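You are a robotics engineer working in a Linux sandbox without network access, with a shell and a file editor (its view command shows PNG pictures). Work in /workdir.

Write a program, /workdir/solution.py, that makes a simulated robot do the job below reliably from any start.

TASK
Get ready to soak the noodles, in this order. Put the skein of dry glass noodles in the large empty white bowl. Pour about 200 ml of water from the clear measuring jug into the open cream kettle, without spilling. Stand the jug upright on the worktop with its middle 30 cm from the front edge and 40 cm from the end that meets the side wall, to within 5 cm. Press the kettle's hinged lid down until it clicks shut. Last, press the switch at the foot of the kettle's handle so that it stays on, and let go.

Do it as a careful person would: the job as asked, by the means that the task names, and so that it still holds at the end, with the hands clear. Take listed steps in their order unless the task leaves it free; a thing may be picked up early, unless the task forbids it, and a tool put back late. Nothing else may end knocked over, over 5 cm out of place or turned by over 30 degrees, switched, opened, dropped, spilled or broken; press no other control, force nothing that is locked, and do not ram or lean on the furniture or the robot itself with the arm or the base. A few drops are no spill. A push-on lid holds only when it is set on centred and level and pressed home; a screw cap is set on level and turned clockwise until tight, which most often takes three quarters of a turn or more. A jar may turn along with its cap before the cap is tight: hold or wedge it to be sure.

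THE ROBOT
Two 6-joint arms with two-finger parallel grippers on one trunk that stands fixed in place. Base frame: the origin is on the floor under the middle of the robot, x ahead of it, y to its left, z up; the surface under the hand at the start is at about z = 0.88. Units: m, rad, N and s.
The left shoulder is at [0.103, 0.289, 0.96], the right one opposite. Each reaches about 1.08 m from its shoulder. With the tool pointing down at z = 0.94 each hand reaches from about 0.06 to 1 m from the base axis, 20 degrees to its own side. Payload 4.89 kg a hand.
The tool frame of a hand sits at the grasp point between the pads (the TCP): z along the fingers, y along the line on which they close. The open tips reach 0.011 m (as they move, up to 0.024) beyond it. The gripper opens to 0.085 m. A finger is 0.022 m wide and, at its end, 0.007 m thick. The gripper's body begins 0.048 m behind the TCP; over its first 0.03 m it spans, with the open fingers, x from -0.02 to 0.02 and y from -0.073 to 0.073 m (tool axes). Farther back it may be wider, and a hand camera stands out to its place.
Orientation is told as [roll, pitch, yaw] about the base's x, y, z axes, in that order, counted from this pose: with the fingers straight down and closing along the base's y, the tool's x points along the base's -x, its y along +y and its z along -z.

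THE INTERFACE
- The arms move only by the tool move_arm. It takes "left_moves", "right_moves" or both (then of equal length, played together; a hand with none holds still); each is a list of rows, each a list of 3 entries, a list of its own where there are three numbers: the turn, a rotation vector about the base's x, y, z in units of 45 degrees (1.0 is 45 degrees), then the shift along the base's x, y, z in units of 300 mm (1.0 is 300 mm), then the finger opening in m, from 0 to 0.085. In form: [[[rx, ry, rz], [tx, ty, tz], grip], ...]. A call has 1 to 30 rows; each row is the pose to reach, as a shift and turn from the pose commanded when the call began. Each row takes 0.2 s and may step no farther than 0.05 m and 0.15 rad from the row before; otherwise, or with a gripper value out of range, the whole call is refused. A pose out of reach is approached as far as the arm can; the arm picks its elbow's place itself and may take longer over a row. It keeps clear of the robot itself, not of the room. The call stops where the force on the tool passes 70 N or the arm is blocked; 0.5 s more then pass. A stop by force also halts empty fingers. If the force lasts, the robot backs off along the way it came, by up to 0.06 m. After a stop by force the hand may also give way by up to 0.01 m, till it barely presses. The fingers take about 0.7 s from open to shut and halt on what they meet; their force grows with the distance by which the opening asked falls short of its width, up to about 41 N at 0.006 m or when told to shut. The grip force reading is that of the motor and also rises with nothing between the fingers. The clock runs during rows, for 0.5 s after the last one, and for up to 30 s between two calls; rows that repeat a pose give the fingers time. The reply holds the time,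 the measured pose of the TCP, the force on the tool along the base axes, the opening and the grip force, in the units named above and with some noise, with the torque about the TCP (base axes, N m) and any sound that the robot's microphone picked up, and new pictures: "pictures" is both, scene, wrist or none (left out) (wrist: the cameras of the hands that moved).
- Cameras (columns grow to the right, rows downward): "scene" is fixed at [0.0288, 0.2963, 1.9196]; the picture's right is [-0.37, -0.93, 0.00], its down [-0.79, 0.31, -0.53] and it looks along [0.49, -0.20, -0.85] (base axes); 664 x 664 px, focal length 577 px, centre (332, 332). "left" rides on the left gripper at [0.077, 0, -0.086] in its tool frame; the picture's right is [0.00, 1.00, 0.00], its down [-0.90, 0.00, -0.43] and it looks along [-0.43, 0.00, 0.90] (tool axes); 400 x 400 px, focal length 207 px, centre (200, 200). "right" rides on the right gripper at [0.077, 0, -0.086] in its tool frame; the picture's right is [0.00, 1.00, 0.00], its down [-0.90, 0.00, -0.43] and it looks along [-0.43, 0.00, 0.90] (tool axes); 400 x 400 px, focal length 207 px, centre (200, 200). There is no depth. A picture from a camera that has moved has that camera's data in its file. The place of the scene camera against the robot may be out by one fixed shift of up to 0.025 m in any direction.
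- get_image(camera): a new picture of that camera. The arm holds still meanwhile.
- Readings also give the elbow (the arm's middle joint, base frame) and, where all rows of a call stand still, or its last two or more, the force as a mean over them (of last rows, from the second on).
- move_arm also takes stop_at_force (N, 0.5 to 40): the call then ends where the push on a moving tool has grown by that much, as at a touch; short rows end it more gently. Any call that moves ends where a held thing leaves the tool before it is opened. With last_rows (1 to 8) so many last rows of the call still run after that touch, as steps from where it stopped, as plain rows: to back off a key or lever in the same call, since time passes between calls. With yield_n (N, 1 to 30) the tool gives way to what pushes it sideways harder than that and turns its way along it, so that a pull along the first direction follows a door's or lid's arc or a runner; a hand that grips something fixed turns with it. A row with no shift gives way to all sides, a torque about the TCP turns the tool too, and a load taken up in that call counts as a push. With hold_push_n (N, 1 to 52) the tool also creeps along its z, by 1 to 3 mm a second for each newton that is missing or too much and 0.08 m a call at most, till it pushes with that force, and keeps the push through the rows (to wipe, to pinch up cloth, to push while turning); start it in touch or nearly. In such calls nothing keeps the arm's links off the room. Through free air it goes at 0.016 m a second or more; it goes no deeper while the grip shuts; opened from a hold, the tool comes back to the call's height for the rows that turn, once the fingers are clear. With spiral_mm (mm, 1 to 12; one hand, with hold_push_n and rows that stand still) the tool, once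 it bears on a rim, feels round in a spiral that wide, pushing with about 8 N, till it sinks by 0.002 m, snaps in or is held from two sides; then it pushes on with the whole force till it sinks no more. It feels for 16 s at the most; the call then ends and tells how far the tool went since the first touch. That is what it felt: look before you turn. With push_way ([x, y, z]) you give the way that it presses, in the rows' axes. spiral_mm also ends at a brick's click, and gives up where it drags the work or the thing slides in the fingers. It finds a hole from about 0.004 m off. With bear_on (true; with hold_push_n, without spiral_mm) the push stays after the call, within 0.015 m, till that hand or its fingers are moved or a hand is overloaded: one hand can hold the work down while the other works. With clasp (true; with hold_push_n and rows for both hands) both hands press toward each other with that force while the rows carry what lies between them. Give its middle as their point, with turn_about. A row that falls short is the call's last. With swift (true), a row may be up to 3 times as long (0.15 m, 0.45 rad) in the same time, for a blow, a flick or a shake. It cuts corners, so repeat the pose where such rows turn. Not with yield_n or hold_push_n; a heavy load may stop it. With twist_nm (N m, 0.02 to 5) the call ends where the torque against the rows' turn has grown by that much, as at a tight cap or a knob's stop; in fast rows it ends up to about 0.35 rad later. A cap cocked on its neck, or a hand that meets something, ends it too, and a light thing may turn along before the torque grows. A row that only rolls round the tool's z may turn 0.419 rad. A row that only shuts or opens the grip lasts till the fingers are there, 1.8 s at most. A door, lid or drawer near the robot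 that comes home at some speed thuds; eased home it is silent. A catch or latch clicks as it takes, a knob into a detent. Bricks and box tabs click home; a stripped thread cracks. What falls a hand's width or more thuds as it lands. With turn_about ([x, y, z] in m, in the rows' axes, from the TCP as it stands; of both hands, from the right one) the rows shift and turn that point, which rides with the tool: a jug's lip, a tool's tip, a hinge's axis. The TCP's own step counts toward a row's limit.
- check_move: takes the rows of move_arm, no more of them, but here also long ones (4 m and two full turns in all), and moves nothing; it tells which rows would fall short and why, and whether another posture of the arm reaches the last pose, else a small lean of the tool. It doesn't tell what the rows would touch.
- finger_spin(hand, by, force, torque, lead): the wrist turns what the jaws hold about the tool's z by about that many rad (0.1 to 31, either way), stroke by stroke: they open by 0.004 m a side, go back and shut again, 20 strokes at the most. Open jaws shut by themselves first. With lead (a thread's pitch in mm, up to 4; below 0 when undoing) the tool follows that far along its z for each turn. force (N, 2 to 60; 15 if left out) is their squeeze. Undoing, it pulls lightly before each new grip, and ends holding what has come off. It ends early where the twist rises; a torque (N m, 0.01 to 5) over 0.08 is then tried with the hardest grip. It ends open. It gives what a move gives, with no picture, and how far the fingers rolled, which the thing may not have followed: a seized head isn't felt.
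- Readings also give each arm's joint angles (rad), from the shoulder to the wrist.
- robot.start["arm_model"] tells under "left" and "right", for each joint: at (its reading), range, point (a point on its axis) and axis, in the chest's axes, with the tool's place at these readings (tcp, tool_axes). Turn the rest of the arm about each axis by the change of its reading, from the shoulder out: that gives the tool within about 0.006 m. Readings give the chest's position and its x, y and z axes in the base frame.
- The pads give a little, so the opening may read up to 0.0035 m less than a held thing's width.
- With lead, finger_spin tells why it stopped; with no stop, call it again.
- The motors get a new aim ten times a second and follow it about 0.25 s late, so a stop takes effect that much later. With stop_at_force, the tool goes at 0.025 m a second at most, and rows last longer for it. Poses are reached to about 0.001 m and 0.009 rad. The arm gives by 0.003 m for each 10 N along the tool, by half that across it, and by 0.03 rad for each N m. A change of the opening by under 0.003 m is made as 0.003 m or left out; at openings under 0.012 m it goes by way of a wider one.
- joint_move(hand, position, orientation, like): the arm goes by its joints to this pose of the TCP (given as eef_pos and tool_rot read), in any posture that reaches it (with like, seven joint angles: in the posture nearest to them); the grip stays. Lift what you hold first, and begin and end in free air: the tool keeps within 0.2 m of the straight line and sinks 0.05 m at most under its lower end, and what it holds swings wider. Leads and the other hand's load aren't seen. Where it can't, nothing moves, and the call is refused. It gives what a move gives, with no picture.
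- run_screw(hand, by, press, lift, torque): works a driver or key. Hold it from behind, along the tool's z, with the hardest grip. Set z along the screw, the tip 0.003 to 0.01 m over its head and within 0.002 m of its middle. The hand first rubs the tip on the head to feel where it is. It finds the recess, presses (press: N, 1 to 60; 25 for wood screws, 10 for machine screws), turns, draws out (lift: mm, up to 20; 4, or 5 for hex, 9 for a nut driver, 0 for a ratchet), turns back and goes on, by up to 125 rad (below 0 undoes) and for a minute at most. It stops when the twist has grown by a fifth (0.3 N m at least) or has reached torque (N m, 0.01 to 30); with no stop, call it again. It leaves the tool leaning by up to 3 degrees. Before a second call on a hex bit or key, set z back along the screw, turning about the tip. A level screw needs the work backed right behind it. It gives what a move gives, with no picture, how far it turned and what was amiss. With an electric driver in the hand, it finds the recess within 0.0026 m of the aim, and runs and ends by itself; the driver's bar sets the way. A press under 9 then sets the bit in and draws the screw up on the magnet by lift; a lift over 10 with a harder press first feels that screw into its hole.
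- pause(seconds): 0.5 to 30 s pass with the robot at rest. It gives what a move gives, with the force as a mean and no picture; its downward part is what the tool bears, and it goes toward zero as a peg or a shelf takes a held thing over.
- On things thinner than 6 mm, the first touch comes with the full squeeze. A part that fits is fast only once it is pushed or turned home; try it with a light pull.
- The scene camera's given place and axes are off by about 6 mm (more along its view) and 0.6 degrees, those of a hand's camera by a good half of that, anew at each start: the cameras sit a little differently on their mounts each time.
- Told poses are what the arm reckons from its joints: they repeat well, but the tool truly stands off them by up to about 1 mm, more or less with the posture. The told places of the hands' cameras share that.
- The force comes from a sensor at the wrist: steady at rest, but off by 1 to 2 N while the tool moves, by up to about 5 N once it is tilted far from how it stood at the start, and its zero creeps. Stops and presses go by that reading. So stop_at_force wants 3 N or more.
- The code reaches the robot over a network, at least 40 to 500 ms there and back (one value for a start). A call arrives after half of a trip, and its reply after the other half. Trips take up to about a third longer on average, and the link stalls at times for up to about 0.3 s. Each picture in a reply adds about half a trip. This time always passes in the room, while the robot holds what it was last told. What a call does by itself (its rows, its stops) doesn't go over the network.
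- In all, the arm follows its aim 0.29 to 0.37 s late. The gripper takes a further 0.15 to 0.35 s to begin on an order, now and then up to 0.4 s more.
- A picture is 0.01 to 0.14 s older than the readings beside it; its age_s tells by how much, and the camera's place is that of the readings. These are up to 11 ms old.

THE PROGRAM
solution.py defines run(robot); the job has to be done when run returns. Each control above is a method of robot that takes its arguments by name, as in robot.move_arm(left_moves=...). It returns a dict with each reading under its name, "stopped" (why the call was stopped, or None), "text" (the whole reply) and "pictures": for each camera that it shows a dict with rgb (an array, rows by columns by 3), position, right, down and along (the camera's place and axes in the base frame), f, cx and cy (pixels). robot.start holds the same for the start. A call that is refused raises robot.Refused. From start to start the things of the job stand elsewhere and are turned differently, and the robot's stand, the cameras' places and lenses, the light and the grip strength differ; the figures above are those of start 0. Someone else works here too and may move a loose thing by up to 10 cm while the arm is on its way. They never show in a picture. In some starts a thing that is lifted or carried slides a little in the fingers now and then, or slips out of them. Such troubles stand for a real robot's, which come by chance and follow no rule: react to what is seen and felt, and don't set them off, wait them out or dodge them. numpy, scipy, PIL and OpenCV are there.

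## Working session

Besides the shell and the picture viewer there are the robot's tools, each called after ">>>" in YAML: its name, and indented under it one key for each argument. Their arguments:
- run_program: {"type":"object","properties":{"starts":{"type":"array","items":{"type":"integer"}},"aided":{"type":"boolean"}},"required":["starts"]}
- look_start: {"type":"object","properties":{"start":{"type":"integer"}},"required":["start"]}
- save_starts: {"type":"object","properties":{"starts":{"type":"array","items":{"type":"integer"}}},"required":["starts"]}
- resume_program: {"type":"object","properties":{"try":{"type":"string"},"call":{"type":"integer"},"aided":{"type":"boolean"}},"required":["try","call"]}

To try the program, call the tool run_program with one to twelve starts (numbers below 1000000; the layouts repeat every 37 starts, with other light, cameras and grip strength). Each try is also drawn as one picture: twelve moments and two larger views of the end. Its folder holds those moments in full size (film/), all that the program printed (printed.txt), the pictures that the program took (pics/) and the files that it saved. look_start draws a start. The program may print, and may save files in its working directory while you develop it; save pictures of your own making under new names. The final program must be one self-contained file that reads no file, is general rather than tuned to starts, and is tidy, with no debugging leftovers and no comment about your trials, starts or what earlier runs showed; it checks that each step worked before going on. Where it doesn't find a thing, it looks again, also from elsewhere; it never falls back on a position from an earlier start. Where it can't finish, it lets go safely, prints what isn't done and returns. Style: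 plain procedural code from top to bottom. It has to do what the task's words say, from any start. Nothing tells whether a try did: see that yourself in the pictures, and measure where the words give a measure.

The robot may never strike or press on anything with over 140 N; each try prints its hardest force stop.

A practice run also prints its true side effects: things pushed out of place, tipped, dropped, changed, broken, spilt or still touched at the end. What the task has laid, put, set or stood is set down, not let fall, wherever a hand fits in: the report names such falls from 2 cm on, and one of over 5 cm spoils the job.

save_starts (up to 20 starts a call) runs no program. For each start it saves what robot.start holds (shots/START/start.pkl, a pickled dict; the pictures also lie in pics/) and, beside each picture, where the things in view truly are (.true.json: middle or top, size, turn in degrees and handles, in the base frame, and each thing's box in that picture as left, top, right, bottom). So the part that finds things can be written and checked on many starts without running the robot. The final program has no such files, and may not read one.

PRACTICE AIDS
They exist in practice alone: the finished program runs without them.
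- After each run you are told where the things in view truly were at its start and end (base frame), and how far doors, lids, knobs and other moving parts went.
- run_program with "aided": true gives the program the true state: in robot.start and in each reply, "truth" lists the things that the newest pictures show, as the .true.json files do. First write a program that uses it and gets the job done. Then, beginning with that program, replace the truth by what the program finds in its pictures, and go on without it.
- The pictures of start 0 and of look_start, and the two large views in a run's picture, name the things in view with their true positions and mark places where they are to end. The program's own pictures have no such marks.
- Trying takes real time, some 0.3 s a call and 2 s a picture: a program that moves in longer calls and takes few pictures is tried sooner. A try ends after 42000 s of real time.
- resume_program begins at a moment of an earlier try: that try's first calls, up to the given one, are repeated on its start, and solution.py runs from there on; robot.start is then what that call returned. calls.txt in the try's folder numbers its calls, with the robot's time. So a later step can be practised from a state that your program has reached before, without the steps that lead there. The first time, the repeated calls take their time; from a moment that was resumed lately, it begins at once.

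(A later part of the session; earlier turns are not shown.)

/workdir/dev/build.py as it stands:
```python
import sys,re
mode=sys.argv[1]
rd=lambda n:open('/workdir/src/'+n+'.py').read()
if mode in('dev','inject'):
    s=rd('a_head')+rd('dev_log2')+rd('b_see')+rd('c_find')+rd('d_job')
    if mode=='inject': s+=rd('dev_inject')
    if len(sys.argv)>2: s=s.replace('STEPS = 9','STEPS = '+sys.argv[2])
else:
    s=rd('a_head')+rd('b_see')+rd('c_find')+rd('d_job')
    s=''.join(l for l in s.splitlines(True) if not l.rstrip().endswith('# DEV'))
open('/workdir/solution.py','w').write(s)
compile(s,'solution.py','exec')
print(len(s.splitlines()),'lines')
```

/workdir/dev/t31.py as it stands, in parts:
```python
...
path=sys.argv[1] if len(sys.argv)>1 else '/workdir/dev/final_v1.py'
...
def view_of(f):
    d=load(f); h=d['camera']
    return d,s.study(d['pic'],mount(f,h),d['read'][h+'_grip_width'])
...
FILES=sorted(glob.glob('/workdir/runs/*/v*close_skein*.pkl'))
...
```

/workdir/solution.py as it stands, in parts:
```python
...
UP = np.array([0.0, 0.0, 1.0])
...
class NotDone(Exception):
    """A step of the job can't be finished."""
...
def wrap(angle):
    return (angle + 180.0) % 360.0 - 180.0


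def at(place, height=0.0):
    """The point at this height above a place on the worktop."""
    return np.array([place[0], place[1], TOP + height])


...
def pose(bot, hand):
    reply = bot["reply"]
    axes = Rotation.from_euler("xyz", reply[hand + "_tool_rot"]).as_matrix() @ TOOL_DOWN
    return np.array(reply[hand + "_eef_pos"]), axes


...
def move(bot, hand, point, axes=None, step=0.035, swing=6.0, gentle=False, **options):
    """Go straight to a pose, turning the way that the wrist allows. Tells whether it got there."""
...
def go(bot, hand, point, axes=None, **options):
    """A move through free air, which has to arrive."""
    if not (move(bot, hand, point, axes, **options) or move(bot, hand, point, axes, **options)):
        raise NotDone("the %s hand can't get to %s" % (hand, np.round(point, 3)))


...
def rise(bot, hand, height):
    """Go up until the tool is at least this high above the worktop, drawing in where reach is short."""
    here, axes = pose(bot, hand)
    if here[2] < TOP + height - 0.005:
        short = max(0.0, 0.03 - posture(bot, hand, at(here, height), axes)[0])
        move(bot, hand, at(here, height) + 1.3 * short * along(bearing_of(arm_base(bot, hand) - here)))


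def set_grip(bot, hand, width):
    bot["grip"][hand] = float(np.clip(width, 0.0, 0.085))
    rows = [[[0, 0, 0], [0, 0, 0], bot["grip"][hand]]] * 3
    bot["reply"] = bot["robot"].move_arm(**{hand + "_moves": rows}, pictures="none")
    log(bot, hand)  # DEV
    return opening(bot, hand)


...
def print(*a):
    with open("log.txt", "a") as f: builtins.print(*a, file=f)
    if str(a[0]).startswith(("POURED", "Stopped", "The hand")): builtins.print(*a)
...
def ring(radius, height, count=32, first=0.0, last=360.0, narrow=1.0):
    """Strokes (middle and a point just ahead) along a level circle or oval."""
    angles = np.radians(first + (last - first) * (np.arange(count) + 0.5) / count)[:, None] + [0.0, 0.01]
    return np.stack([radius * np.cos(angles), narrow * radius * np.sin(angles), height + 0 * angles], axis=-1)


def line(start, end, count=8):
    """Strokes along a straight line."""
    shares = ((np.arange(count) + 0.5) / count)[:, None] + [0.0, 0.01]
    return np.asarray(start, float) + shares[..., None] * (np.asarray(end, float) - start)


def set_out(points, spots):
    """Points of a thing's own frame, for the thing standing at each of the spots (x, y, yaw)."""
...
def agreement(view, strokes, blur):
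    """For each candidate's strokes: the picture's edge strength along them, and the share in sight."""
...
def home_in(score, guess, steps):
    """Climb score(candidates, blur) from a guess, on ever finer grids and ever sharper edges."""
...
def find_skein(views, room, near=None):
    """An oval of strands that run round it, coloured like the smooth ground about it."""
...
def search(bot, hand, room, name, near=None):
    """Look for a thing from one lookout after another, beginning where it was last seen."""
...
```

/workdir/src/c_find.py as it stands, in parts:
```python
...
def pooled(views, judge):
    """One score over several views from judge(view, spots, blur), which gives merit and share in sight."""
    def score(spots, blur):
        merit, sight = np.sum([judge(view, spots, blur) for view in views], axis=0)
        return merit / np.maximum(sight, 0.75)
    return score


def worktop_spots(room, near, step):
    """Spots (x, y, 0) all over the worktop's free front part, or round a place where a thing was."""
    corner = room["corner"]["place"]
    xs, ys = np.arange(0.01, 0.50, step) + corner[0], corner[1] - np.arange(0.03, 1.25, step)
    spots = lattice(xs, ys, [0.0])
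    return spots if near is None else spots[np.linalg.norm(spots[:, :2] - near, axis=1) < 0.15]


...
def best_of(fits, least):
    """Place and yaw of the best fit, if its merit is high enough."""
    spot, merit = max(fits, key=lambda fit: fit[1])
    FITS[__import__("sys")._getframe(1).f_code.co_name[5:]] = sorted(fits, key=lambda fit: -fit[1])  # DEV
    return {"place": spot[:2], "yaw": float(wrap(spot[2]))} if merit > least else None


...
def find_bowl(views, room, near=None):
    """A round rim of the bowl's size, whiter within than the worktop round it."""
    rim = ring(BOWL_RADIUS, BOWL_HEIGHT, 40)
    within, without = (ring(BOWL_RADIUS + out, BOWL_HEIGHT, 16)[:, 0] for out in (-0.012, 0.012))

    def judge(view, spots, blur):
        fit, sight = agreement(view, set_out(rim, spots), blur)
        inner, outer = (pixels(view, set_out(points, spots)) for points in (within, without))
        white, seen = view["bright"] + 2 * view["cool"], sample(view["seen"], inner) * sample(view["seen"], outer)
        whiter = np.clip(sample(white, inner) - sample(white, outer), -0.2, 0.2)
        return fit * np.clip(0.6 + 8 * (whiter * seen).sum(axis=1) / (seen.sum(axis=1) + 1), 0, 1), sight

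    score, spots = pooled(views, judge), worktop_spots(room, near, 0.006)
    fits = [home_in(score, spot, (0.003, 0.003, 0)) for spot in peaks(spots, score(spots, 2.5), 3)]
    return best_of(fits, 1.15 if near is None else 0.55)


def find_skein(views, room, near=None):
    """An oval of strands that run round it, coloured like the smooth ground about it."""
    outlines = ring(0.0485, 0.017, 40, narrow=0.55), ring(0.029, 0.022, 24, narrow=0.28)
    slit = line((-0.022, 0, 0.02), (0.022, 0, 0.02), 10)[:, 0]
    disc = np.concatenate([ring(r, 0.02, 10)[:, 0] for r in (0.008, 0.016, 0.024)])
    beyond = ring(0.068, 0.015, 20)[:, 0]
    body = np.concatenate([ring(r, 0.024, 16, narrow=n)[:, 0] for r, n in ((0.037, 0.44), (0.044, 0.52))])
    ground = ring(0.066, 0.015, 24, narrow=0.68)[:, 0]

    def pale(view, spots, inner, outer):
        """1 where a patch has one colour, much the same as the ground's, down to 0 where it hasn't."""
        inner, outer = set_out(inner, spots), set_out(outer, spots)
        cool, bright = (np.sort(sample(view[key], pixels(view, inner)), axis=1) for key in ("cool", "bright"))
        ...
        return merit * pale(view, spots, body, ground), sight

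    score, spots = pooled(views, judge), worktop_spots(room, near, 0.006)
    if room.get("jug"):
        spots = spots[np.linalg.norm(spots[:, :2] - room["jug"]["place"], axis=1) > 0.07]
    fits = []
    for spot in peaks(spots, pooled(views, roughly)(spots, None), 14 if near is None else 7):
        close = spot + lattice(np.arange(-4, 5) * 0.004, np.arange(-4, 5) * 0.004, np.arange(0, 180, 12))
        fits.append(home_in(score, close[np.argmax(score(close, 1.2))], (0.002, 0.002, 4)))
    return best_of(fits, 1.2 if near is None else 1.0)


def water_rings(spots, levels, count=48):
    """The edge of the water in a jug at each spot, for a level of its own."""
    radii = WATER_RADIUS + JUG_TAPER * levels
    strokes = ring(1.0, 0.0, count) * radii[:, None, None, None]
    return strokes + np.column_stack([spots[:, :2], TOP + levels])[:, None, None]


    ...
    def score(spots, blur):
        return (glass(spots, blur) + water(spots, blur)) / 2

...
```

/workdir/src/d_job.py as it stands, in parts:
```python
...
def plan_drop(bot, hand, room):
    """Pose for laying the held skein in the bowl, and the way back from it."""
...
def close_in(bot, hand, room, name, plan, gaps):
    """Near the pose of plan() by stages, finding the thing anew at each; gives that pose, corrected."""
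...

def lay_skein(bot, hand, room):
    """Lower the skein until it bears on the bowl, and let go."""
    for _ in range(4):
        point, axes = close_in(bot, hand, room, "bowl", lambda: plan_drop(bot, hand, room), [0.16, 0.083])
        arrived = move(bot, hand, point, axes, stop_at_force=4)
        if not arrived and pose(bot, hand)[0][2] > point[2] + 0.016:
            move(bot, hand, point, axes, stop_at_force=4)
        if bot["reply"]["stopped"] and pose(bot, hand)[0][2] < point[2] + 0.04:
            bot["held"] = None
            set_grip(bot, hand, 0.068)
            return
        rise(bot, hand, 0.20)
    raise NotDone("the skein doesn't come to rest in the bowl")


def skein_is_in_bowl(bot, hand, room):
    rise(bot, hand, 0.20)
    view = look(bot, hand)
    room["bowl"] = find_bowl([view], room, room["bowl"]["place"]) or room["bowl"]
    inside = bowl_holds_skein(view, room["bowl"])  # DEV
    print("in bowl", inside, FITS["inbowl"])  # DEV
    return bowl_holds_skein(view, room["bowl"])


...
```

```bash
cd /workdir && python - <<'EOF'
p='src/d_job.py'; s=open(p).read()
old=s[s.index("def lay_skein"):s.index("def skein_is_in_bowl")]
new='''def lay_skein(bot, hand, room):
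    """Lower the skein until it bears on the bowl, and let go."""
    for _ in range(4):
        point, axes = close_in(bot, hand, room, "bowl", lambda: plan_drop(bot, hand, room), [0.16, 0.083])
        move(bot, hand, point - 0.02 * UP, axes, stop_at_force=4)
        if pose(bot, hand)[0][2] > point[2] + 0.016:
            move(bot, hand, point - 0.02 * UP, axes, stop_at_force=4)
        if pose(bot, hand)[0][2] < point[2] + 0.04:
            bot["held"] = None
            set_grip(bot, hand, 0.068)
            return
        rise(bot, hand, 0.20)
    raise NotDone("the skein doesn't come to rest in the bowl")


'''
s=s.replace(old,new); open(p,'w').write(s)

p='src/c_find.py'; s=open(p).read()
old='''    return best_of(fits, 1.2 if near is None else 1.0)
'''
new='''    skein = best_of(fits, 1.2 if near is None else 1.0)
    if skein and np.linalg.norm(views[0]["eye"] - at(skein["place"])) < 0.26:
        # From close by the single strands show, and they tell the place and the turn best.
        strands = np.concatenate([ring(r, 0.022, 40, narrow=1 - 0.0212 / r) for r in np.linspace(0.029, 0.0485, 6)])
        spot = home_in(lambda spots, blur: agreement(views[0], set_out(strands, spots), max(blur, 1.2))[0],
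                       np.append(skein["place"], skein["yaw"]), (0.004, 0.004, 7))[0]
        skein = {"place": spot[:2], "yaw": float(wrap(spot[2]))}
    return skein
'''
assert s.count(old)==1
s=s.replace(old,new); open(p,'w').write(s)
EOF
python dev/build.py final && time python dev/t31.py /workdir/solution.py; echo; time python dev/t31.py
```

```text
1173 lines
190 186 none 0 rms [2.38 1.21 2.58] max [10.7  2.8 17.2] merit [1.08 1.31 1.66]
095 147 none 0 rms [1.54 0.73 0.98] max [6.1 1.6 2.8] merit [1.09 1.26 1.57]
015_start102/v06_close_skein095.pkl [[5.7, -0.0, -0.2, 1.4], [5.7, -0.0, -0.7, 1.4], [5.5, 0.0, -1.1, 1.3]]
016_start121/v04_close_skein190.pkl [[10.7, 2.7, -16.4, 1.1], [3.4, 0.0, -3.0, 1.4], [10.6, 2.5, -17.2, 1.2]]
016_start130/v05_close_skein095.pkl [[6.0, 1.3, 0.6, 1.7], [6.1, 1.4, 0.8, 1.7], [6.1, 1.5, 0.8, 1.7]]
017_start126/v08_close_skein190.pkl [[-4.4, 0.3, -1.2, 1.8], [-4.2, 0.3, -1.2, 1.8], [-3.9, 0.4, -1.2, 1.8]]
017_start134/v06_close_skein190.pkl [[2.9, 0.4, 0.2, 1.6], [2.9, 0.3, 0.2, 1.6], [9.5, 0.3, -9.7, 1.5]]
017_start135/v09_close_skein095.pkl [[4.4, -1.4, -0.5, 1.5], [-0.3, -0.8, -0.3, 1.5], [-0.5, -0.7, -0.5, 1.5]]
036_start121/v04_close_skein190.pkl [[4.8, -2.8, 6.4, 1.1], [2.1, -0.4, -1.0, 1.3], [5.1, 1.6, -4.5, 1.3]]
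036_start138/v04_close_skein190.pkl [[4.8, -1.0, 0.2, 1.2], [4.8, -1.0, 0.2, 1.2], [-1.2, 0.3, 1.0, 1.5]]

190 186 none 0 rms [2.38 1.21 2.58] max [10.7  2.8 17.2] merit [1.08 1.31 1.66]
095 147 none 0 rms [2.7  1.13 2.76] max [ 7.8  5.4 12.2] merit [1.09 1.26 1.57]
012_start35/v06_close_skein075.pkl [[1.6, 0.4, 5.4, 1.5], [1.8, 0.4, 6.4, 1.6], [1.7, 0.4, 6.4, 1.5]]
012_start6/v05_close_skein075.pkl [[-10.5, -1.1, -1.1, 1.2], [-10.3, -1.1, -1.1, 1.2], [-10.4, -1.1, -1.3, 1.2]]
012_start6/v08_close_skein075.pkl [[-10.4, -2.4, -4.1, 1.2], [-10.4, -2.3, -4.0, 1.2], [-9.3, 0.1, 2.3, 1.1]]
014_start16/v06_close_skein095.pkl [[-2.6, 1.6, 2.8, 1.3], [-2.6, 1.6, 3.0, 1.3], [4.6, 2.5, 0.7, 1.2]]
014_start29/v05_close_skein095.pkl [[4.6, 1.7, -1.6, 1.5], [5.0, 1.8, -0.2, 1.5], [4.7, 1.7, -1.6, 1.5]]
015_start108/v05_close_skein095.pkl [[-7.2, 0.3, 1.3, 1.3], [-7.1, 1.4, 1.3, 1.3], [-7.2, 0.0, 3.2, 1.3]]
015_start86/v05_close_skein095.pkl [[4.6, 0.2, -2.5, 1.6], [4.6, 0.5, -2.5, 1.6], [1.1, 0.8, 2.3, 1.5]]
016_start112/v05_close_skein095.pkl [[-4.8, -0.1, -6.0, 1.1], [1.1, -0.9, -3.2, 1.3], [1.2, -0.9, -3.2, 1.3]]
016_start121/v04_close_skein190.pkl [[10.7, 2.7, -16.4, 1.1], [3.4, 0.0, -3.0, 1.4], [10.6, 2.5, -17.2, 1.2]]
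016_start121/v05_close_skein095.pkl [[0.3, -0.8, -1.2, 1.4], [7.8, -2.7, 6.0, 1.1], [0.3, -0.7, -1.3, 1.4]]
016_start130/v05_close_skein095.pkl [[4.3, 1.3, 1.5, 1.7], [4.2, 1.2, 1.3, 1.7], [4.3, 1.3, 1.3, 1.7]]
017_start126/v08_close_skein190.pkl [[-4.4, 0.3, -1.2, 1.8], [-4.2, 0.3, -1.2, 1.8], [-3.9, 0.4, -1.2, 1.8]]
017_start134/v05_close_skein095.pkl [[5.1, 1.7, -4.2, 1.6], [5.0, 1.7, -4.2, 1.6], [5.2, 1.7, -4.2, 1.6]]
017_start134/v06_close_skein190.pkl [[2.9, 0.4, 0.2, 1.6], [2.9, 0.3, 0.2, 1.6], [9.5, 0.3, -9.7, 1.5]]
017_start134/v08_close_skein095.pkl [[5.8, 1.2, -3.9, 1.6], [5.9, 1.3, -3.7, 1.6], [6.0, 1.2, -3.7, 1.6]]
017_start134/v14_close_skein095.pkl [[6.1, 2.0, -3.8, 1.5], [6.1, 2.0, -4.0, 1.5], [6.1, 2.0, -3.8, 1.5]]
017_start135/v09_close_skein095.pkl [[3.0, -1.1, -4.0, 1.5], [-0.9, -0.8, 1.1, 1.5], [4.1, -1.3, -2.7, 1.5]]
017_start136/v09_close_skein095.pkl [[-0.3, -0.5, 6.2, 1.6], [-0.6, -0.9, 3.2, 1.6], [0.1, -0.6, 2.3, 1.6]]
017_start138/v05_close_skein095.pkl [[-1.5, -0.3, -1.0, 1.5], [4.3, 0.1, -6.8, 1.4], [-1.6, 0.0, -0.9, 1.5]]
021_start74001/v05_close_skein095.pkl [[-2.6, -1.7, -4.0, 1.2], [-0.8, -1.8, -6.2, 1.3], [-0.8, -1.7, -5.5, 1.3]]
036_start121/v04_close_skein190.pkl [[4.8, -2.8, 6.4, 1.1], [2.1, -0.4, -1.0, 1.3], [5.1, 1.6, -4.5, 1.3]]
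036_start121/v05_close_skein095.pkl [[6.1, -0.7, 3.2, 1.2], [6.3, -0.8, 3.2, 1.2], [-0.5, -5.4, 12.2, 1.1]]
036_start138/v04_close_skein190.pkl [[4.8, -1.0, 0.2, 1.2], [4.8, -1.0, 0.2, 1.2], [-1.2, 0.3, 1.0, 1.5]]
real	0m50.609s
user	1m36.153s
sys	0m0.872s

real	0m48.901s
user	1m32.879s
sys	0m0.804s
```

```bash
cd /workdir && cat dev/t36.py | head -60; grep -h "SEE skein" runs/01[4-7]_*/log.txt runs/036_*/log.txt | sed 's/.*merit//' | sort | awk 'NR%6==0' | head -70
```

```text
import sys; sys.argv=sys.argv[:1]; sys.path.insert(0,'/workdir/dev')
from t31 import *
S=np.concatenate([s.ring(r,0.022,40,narrow=1-0.0212/r) for r in np.linspace(0.029,0.0485,6)])
body = np.concatenate([s.ring(r, 0.024, 16, narrow=n)[:, 0] for r, n in ((0.037, 0.44), (0.044, 0.52))])
ground = s.ring(0.066, 0.015, 24, narrow=0.68)[:, 0]
slit = s.line((-0.022, 0, 0.02), (0.022, 0, 0.02), 10)[:, 0]
outl = s.ring(0.0485, 0.017, 40, narrow=0.55), s.ring(0.029, 0.022, 24, narrow=0.28)
def feats(v,sp):
    sp=sp[None]; o=[s.agreement(v,s.set_out(x,sp),0.3)[0][0] for x in outl]
    r=[s.sample(v['rough'],s.pixels(v,s.set_out(p,sp)))[0] for p in(body,ground)]
    sh=[s.middling(v,v['bright'],s.set_out(p,sp))[0] for p in(body,slit)]
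    return np.array([*o,np.minimum(r[0],1.5).mean()-np.minimum(r[1],1.5).mean(),r[0].mean()-r[1].mean(),np.sort(r[0])[4],sh[0]-sh[1],s.agreement(v,s.set_out(S,sp),1.2)[0][0]])
def two(f):
    d,v=view_of(f); t=d['truth'].get('skein of dry glass noodles')
    if not t: return None
    c=np.array(t['centre'][:2]); got=[]; s.best_of=lambda fits,least:got.append(fits)
    room={'corner':{'place':np.array([0.2,0.65])}}
    s.find_skein([v],room,c); ws=s.worktop_spots
    s.worktop_spots=lambda *a:(lambda sp:sp[np.linalg.norm(sp[:,:2]-c,axis=1)>0.085])(ws(*a))
    s.find_skein([v],room,c); s.worktop_spots=ws
    T=[x for x in got[0] if np.linalg.norm(x[0][:2]-c)<0.015]; F=[x for x in got[0]+got[1] if np.linalg.norm(x[0][:2]-c)>0.03]
    T=max(T,key=lambda x:x[1]); F=max(F,key=lambda x:x[1])
    return f,T[1],feats(v,T[0]),F[1],feats(v,F[0]),np.linalg.norm(F[0][:2]-c),s.pixels(v,s.at(F[0],0.02)[None,None])[0,0]
if __name__=='__main__':
    R=[r for r in Pool(2).map(two,FILES) if r]; np.set_printoptions(suppress=True,linewidth=200)
    print('outer inner rough1.5 rough lowrough shade dense')
    for r in sorted(R,key=lambda r:r[1])[:8]: print('T',r[0][14:],round(r[1],2),r[2].round(2),'false',round(r[3],2))
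    ims=[]
    for r in sorted(R,key=lambda r:-r[3])[:12]:
        print('F',r[0][14:],round(r[3],2),r[4].round(2),'true',round(r[1],2),'dist',round(r[5],3))
        im=cv2.imread(r[0][:-4]+'.png'); cv2.circle(im,tuple(int(x) for x in r[6]),6,(0,0,255),2); ims.append(im)
    cv2.imwrite('/tmp/c.png',np.vstack([np.hstack(ims[i:i+4]) for i in(0,4,8)]))
 [1.11, 1.11, 1.11, 0.93]
 [1.26, 1.26, 0.96, 0.79]
 [1.34, 1.34, 1.25, 0.81]
 [1.37, 1.37, 1.06, 0.72]
 [1.4, 1.05, 1.0, 0.99]
 [1.41, 1.41, 1.38, 0.96]
 [1.43, 1.43, 1.12, 1.12]
 [1.46, 1.46, 1.45, 0.79]
 [1.5, 1.5, 1.47, 0.94]
 [1.51, 1.51, 1.51, 1.38]
 [1.54, 1.54, 1.21, 1.15]
 [1.56, 1.56, 1.55, 1.03]
 [1.58, 1.58, 1.16, 1.0]
 [1.61, 1.43, 1.43, 1.32]
 [1.63, 1.63, 1.15, 0.91]
 [1.65, 1.65, 1.65, 1.06]
 [1.67, 1.67, 1.67, 0.86]
 [1.69, 0.82, 0.78, 0.78]
 [1.71, 1.7, 1.7, 1.0]
 [1.73, 1.73, 1.66, 1.37]
 [1.76, 1.76, 0.93, 0.9]
 [1.78, 1.78, 1.09, 1.09]
 [1.79, 1.65, 0.72, 0.62]
 [1.86, 1.83, 1.63, 1.14]
 [1.94, 1.94, 1.94, 0.65]
```

```bash
cd /workdir && cat > dev/t37.py <<'EOF'
import sys,re; sys.argv=[sys.argv[0],'/workdir/solution.py']; sys.path.insert(0,'/workdir/dev')
from t31 import *
def room_of(f):
    log=open(os.path.dirname(f)+'/log.txt').read()
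    g=lambda n:(lambda m:m and {'place':np.array([float(m.group(1)),float(m.group(2))]),'yaw':float(m.group(3))})(re.search(r'SEE %s \[ *([-\d.]+) +([-\d.]+) *\] yaw (-?\d+)'%n,log))
    return {'corner':g('corner'),'jug':g('jug')}
def two(f):
    d,v=view_of(f); t=d['truth'].get('skein of dry glass noodles'); room=room_of(f)
    if not t or not room['corner']: return None
    c=np.array(t['centre'][:2]); got=[]; s.best_of=lambda fits,least:got.append(fits)
    s.find_skein([v],room,c); ws=s.worktop_spots
    s.worktop_spots=lambda *a:(lambda sp:sp[np.linalg.norm(sp[:,:2]-c,axis=1)>0.085])(ws(*a))
    s.find_skein([v],room,c); s.worktop_spots=ws
    T=[x for x in got[0] if np.linalg.norm(x[0][:2]-c)<0.015]; F=[x for x in got[0]+got[1] if np.linalg.norm(x[0][:2]-c)>0.05]
    T=max(T,key=lambda x:x[1]); F=max(F,key=lambda x:x[1])
    return f,T[1],F[1],np.linalg.norm(F[0][:2]-c)
if __name__=='__main__':
    R=[r for r in Pool(2).map(two,FILES) if r]
    for r in sorted(R,key=lambda r:r[1])[:8]: print('T',r[0][14:],np.round(r[1:],2))
    for r in sorted(R,key=lambda r:-r[2])[:12]: print('F',r[0][14:],np.round(r[1:],2))
    print(len(R))
EOF
time python dev/t37.py
```

```text
multiprocessing.pool.RemoteTraceback: 
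"""
Traceback (most recent call last):
  File "/workdir/dev/t37.py", line 8, in two
    d,v=view_of(f); t=d['truth'].get('skein of dry glass noodles'); room=room_of(f)
                                                                         ~~~~~~~^^^
  File "/workdir/dev/t37.py", line 4, in room_of
    log=open(os.path.dirname(f)+'/log.txt').read()
        ~~~~^^^^^^^^^^^^^^^^^^^^^^^^^^^^^^^
FileNotFoundError: [Errno 2] No such file or directory: '/workdir/runs/012_start0/log.txt'
"""

The above exception was the direct cause of the following exception:

Traceback (most recent call last):
  File "/workdir/dev/t37.py", line 18, in <module>
    R=[r for r in Pool(2).map(two,FILES) if r]
                  ~~~~~~~~~~~^^^^^^^^^^^
FileNotFoundError: [Errno 2] No such file or directory: '/workdir/runs/012_start0/log.txt'

real	0m29.808s
user	0m52.766s
sys	0m0.670s
```

```bash
cd /workdir && sed -i "s|    log=open(os.path.dirname(f)+'/log.txt').read()|    p=os.path.dirname(f); log=open(p+('/log.txt' if os.path.exists(p+'/log.txt') else '/printed.txt')).read()|" dev/t37.py && time python dev/t37.py
```

```text
T 016_start121/v04_close_skein190.pkl [1.08 0.89 0.1 ]
T 036_start74001/v05_close_skein095.pkl [1.11 0.91 0.05]
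T 016_start112/v05_close_skein095.pkl [1.11 0.96 0.05]
T 012_start6/v08_close_skein075.pkl [1.13 0.68 0.1 ]
T 017_start135/v07_close_skein190.pkl [1.15 0.71 0.15]
T 036_start121/v04_close_skein190.pkl [1.16 0.88 0.1 ]
T 021_start74001/v05_close_skein095.pkl [1.17 0.96 0.06]
T 036_start121/v05_close_skein095.pkl [1.17 0.76 0.07]
F 016_start130/v04_close_skein190.pkl [1.63 1.06 0.13]
F 015_start95/v05_close_skein095.pkl [1.58 0.96 0.08]
F 021_start74001/v05_close_skein095.pkl [1.17 0.96 0.06]
F 016_start112/v05_close_skein095.pkl [1.11 0.96 0.05]
F 036_start112/v05_close_skein095.pkl [1.35 0.92 0.06]
F 016_start119/v04_close_skein190.pkl [1.69 0.92 0.07]
F 036_start74001/v05_close_skein095.pkl [1.11 0.91 0.05]
F 017_start138/v09_close_skein095.pkl [1.59 0.9  0.13]
F 017_start136/v06_close_skein095.pkl [1.71 0.89 0.05]
F 016_start121/v04_close_skein190.pkl [1.08 0.89 0.1 ]
F 036_start121/v04_close_skein190.pkl [1.16 0.88 0.1 ]
F 015_start102/v06_close_skein095.pkl [1.35 0.88 0.06]
116
real	0m32.884s
user	1m1.889s
sys	0m0.860s
```

```bash
cd /workdir && cat > dev/t38.py <<'EOF'
import sys,re; sys.path.insert(0,'/workdir/dev')
from t37 import *
S=np.concatenate([s.ring(r,0.022,40,narrow=1-0.0212/r) for r in np.linspace(0.029,0.0485,6)])
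def three(f):
    d,v=view_of(f); t=d['truth'].get('skein of dry glass noodles'); room=room_of(f)
    if not t or not room['corner']: return None
    c=np.array(t['centre'][:2]); got=[]; s.best_of=lambda fits,least:got.append(fits)
    s.find_skein([v],room,c); ws=s.worktop_spots
    s.worktop_spots=lambda *a:(lambda sp:sp[np.linalg.norm(sp[:,:2]-c,axis=1)>0.085])(ws(*a))
    s.find_skein([v],room,c); s.worktop_spots=ws
    dense=lambda sp,b:s.agreement(v,s.set_out(S,sp),max(b,1.2))[0]
    out=[]
    for sp,m in got[0]+got[1]:
        sp2,dm=s.home_in(dense,sp,(0.004,0.004,7)); out.append((np.linalg.norm(sp2[:2]-c),m,dm))
    return f,np.array(out),np.linalg.norm(v['eye']-s.at(c))
if __name__=='__main__':
    R=[r for r in Pool(2).map(three,FILES) if r]; pickle.dump(R,open('/tmp/r38.pkl','wb'))
    for close in (True,False):
        Q=[r for r in R if (r[2]<0.26)==close]; print('close',close,len(Q),np.round([min(r[2] for r in Q),max(r[2] for r in Q)],3))
        for w in (0,1,2,3,100):
            T=np.array([max([m+w*dm for e,m,dm in r[1] if e<0.012],default=0) for r in Q]); F=np.array([max([m+w*dm for e,m,dm in r[1] if e>0.012],default=0) for r in Q])
            F2=np.array([max([m+w*dm for e,m,dm in r[1] if e>0.05],default=0) for r in Q])
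            print(w,'true',np.sort(T)[:4].round(2),'false',np.sort(F)[-4:].round(2),'far false',np.sort(F2)[-4:].round(2),'min diff',np.sort(T-F)[:3].round(2))
EOF
time python dev/t38.py
```

```text
close True 54 [0.193 0.223]
0 true [1.11 1.11 1.13 1.17] false [0.96 0.98 1.03 1.06] far false [0.92 0.96 0.96 0.96] min diff [0.16 0.2  0.21]
1 true [1.52 1.59 1.65 1.66] false [1.26 1.26 1.29 1.32] far false [1.23 1.26 1.26 1.26] min diff [0.4  0.47 0.48]
2 true [1.91 2.01 2.19 2.2 ] false [1.56 1.56 1.58 1.6 ] far false [1.54 1.55 1.56 1.56] min diff [0.64 0.73 0.74]
3 true [2.31 2.42 2.68 2.72] false [1.86 1.86 1.86 2.  ] far false [1.85 1.86 1.86 1.86] min diff [0.88 0.94 0.94]
100 true [40.37 41.69 42.58 48.01] false [33.77 36.15 36.59 41.17] far false [33.12 33.28 33.77 36.15] min diff [ 8.57 16.92 17.67]
close False 62 [0.284 0.324]
0 true [1.08 1.15 1.16 1.21] false [0.89 0.89 0.92 1.06] far false [0.88 0.89 0.92 1.06] min diff [0.19 0.27 0.44]
1 true [1.55 1.58 1.62 1.66] false [1.19 1.2  1.36 1.39] far false [1.16 1.17 1.2  1.39] min diff [0.45 0.54 0.62]
2 true [2.01 2.02 2.09 2.11] false [1.53 1.59 1.71 1.83] far false [1.44 1.51 1.53 1.71] min diff [0.68 0.7  0.75]
3 true [2.44 2.48 2.54 2.56] false [1.87 1.99 2.03 2.31] far false [1.74 1.86 1.87 2.03] min diff [0.75 0.85 0.86]
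100 true [39.78 40.13 41.22 41.58] false [36.34 36.62 41.25 48.23] far false [34.78 35.06 35.55 36.62] min diff [1.18 3.44 6.8 ]
real	0m48.825s
user	1m32.269s
sys	0m0.862s
```

```bash
cd /workdir && python - <<'EOF'
p='src/c_find.py'; s=open(p).read()
a=s.index("        fits.append(home_in(score, close[np.argmax(score(close, 1.2))], (0.002, 0.002, 4)))")
b=s.index("def water_rings")
new='''        spot, merit = home_in(score, close[np.argmax(score(close, 1.2))], (0.002, 0.002, 4))
        # From close by the single strands show; they bear a fit out, and tell its place and turn best.
        if np.linalg.norm(views[0]["eye"] - at(spot)) < 0.34:
            spot, likeness = home_in(strand_by_strand, spot, (0.004, 0.004, 7))
            merit += 2 * max(0.0, likeness - 0.3)
        fits.append((spot, merit))
    return best_of(fits, 1.2 if near is None else 1.0)


'''
s=s[:a]+new+s[b:]
old='''    score, spots = pooled(views, judge), worktop_spots(room, near, 0.006)
    if room.get("jug"):'''
s=s.replace(old,'''    def strand_by_strand(spots, blur):
        return agreement(views[0], set_out(strands, spots), max(blur, 1.2))[0]

'''+old)
old='''    slit = line((-0.022, 0, 0.02), (0.022, 0, 0.02), 10)[:, 0]
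'''
s=s.replace(old,'''    strands = np.concatenate([ring(r, 0.022, 40, narrow=1 - 0.0212 / r) for r in np.linspace(0.029, 0.0485, 6)])
'''+old)
open(p,'w').write(s)
EOF
python dev/build.py final && time python dev/t31.py /workdir/solution.py
```

```text
1175 lines
190 186 none 0 rms [1.8  1.93 3.35] max [ 7.5  8.7 15.1] merit [1.42 1.56 2.05]
095 147 none 0 rms [1.54 0.73 0.98] max [6.1 1.6 2.8] merit [1.53 1.68 2.05]
012_start6/v04_close_skein190.pkl [[0.9, -4.6, -10.7, 1.8], [0.9, -4.6, -10.5, 1.8], [1.1, -4.6, -10.5, 1.8]]
012_start6/v07_close_skein190.pkl [[-1.6, -2.3, -5.4, 1.6], [-1.7, -2.2, -5.4, 1.6], [-1.4, -2.1, -5.3, 1.6]]
014_start16/v05_close_skein190.pkl [[0.8, -1.9, -7.1, 1.7], [0.8, -1.8, -7.1, 1.7], [0.9, -1.8, -6.9, 1.7]]
015_start102/v06_close_skein095.pkl [[5.7, -0.0, -0.2, 1.7], [5.7, -0.0, -0.7, 1.7], [5.5, 0.0, -1.1, 1.7]]
016_start113/v04_close_skein190.pkl [[1.4, 3.7, -12.4, 2.2], [1.3, 3.4, -11.7, 2.2], [1.3, 3.6, -11.7, 2.2]]
016_start130/v05_close_skein095.pkl [[6.0, 1.3, 0.6, 2.0], [6.1, 1.4, 0.8, 2.0], [6.1, 1.5, 0.8, 2.0]]
017_start122/v04_close_skein190.pkl [[7.3, -8.7, -0.4, 2.2], [7.5, -8.6, -0.4, 2.2], [7.3, -8.4, -0.4, 2.2]]
017_start134/v06_close_skein190.pkl [[0.7, 3.3, -7.2, 1.8], [0.7, 3.4, -7.1, 1.8], [0.6, 3.4, -7.1, 1.6]]
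017_start134/v13_close_skein190.pkl [[2.2, 2.8, 3.7, 1.6], [2.4, 3.2, 3.8, 1.6], [2.1, 2.9, 3.8, 1.6]]
017_start135/v09_close_skein095.pkl [[4.4, -1.4, -0.5, 1.9], [-0.3, -0.8, -0.3, 2.0], [-0.5, -0.7, -0.5, 2.0]]
017_start136/v04_close_skein190.pkl [[3.2, 5.3, 14.9, 2.2], [3.1, 5.1, 14.9, 2.2], [3.1, 5.1, 15.1, 2.2]]
real	0m55.155s
user	1m45.848s
sys	0m0.655s
```

```bash
cd /workdir && python - <<'EOF'
p='src/c_find.py'; s=open(p).read()
a=s.index("        # From close by the single strands show")
b=s.index("        fits.append((spot, merit))")
new='''        # From near by the single strands show and bear a fit out; from very near they also tell the place best.
        distance = np.linalg.norm(views[0]["eye"] - at(spot))
        if distance < 0.34:
            finer, likeness = home_in(strand_by_strand, spot, (0.004, 0.004, 7))
            spot, merit = finer if distance < 0.26 else spot, merit + 2 * max(0.0, likeness - 0.3)
'''
s=s[:a]+new+s[b:]
open(p,'w').write(s)
EOF
python dev/build.py final && time python dev/t31.py /workdir/solution.py; awk 'length>120{print FILENAME": "FNR": "length}' solution.py; python -m pyflakes solution.py 2>&1 | head; grep -n "DEV\|FITS\|YAWS" solution.py
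```

```text
1176 lines
190 186 none 0 rms [2.38 1.21 2.58] max [10.7  2.8 17.2] merit [1.42 1.56 2.05]
095 147 none 0 rms [1.54 0.73 0.98] max [6.1 1.6 2.8] merit [1.53 1.68 2.05]
015_start102/v06_close_skein095.pkl [[5.7, -0.0, -0.2, 1.7], [5.7, -0.0, -0.7, 1.7], [5.5, 0.0, -1.1, 1.7]]
016_start121/v04_close_skein190.pkl [[10.7, 2.7, -16.4, 1.5], [3.4, 0.0, -3.0, 1.8], [10.6, 2.5, -17.2, 1.5]]
016_start130/v05_close_skein095.pkl [[6.0, 1.3, 0.6, 2.0], [6.1, 1.4, 0.8, 2.0], [6.1, 1.5, 0.8, 2.0]]
017_start126/v08_close_skein190.pkl [[-4.4, 0.3, -1.2, 2.3], [-4.2, 0.3, -1.2, 2.3], [-3.9, 0.4, -1.2, 2.3]]
017_start134/v06_close_skein190.pkl [[2.9, 0.4, 0.2, 1.8], [2.9, 0.3, 0.2, 1.8], [9.5, 0.3, -9.7, 1.6]]
017_start135/v09_close_skein095.pkl [[4.4, -1.4, -0.5, 1.9], [-0.3, -0.8, -0.3, 2.0], [-0.5, -0.7, -0.5, 2.0]]
036_start121/v04_close_skein190.pkl [[4.8, -2.8, 6.4, 1.4], [2.1, -0.4, -1.0, 1.6], [5.1, 1.6, -4.5, 1.7]]
036_start138/v04_close_skein190.pkl [[4.8, -1.0, 0.2, 1.5], [4.8, -1.0, 0.2, 1.5], [-1.2, 0.3, 1.0, 1.7]]
python3.13: No module named pyflakes
real	0m46.201s
user	1m28.730s
sys	0m0.520s
```

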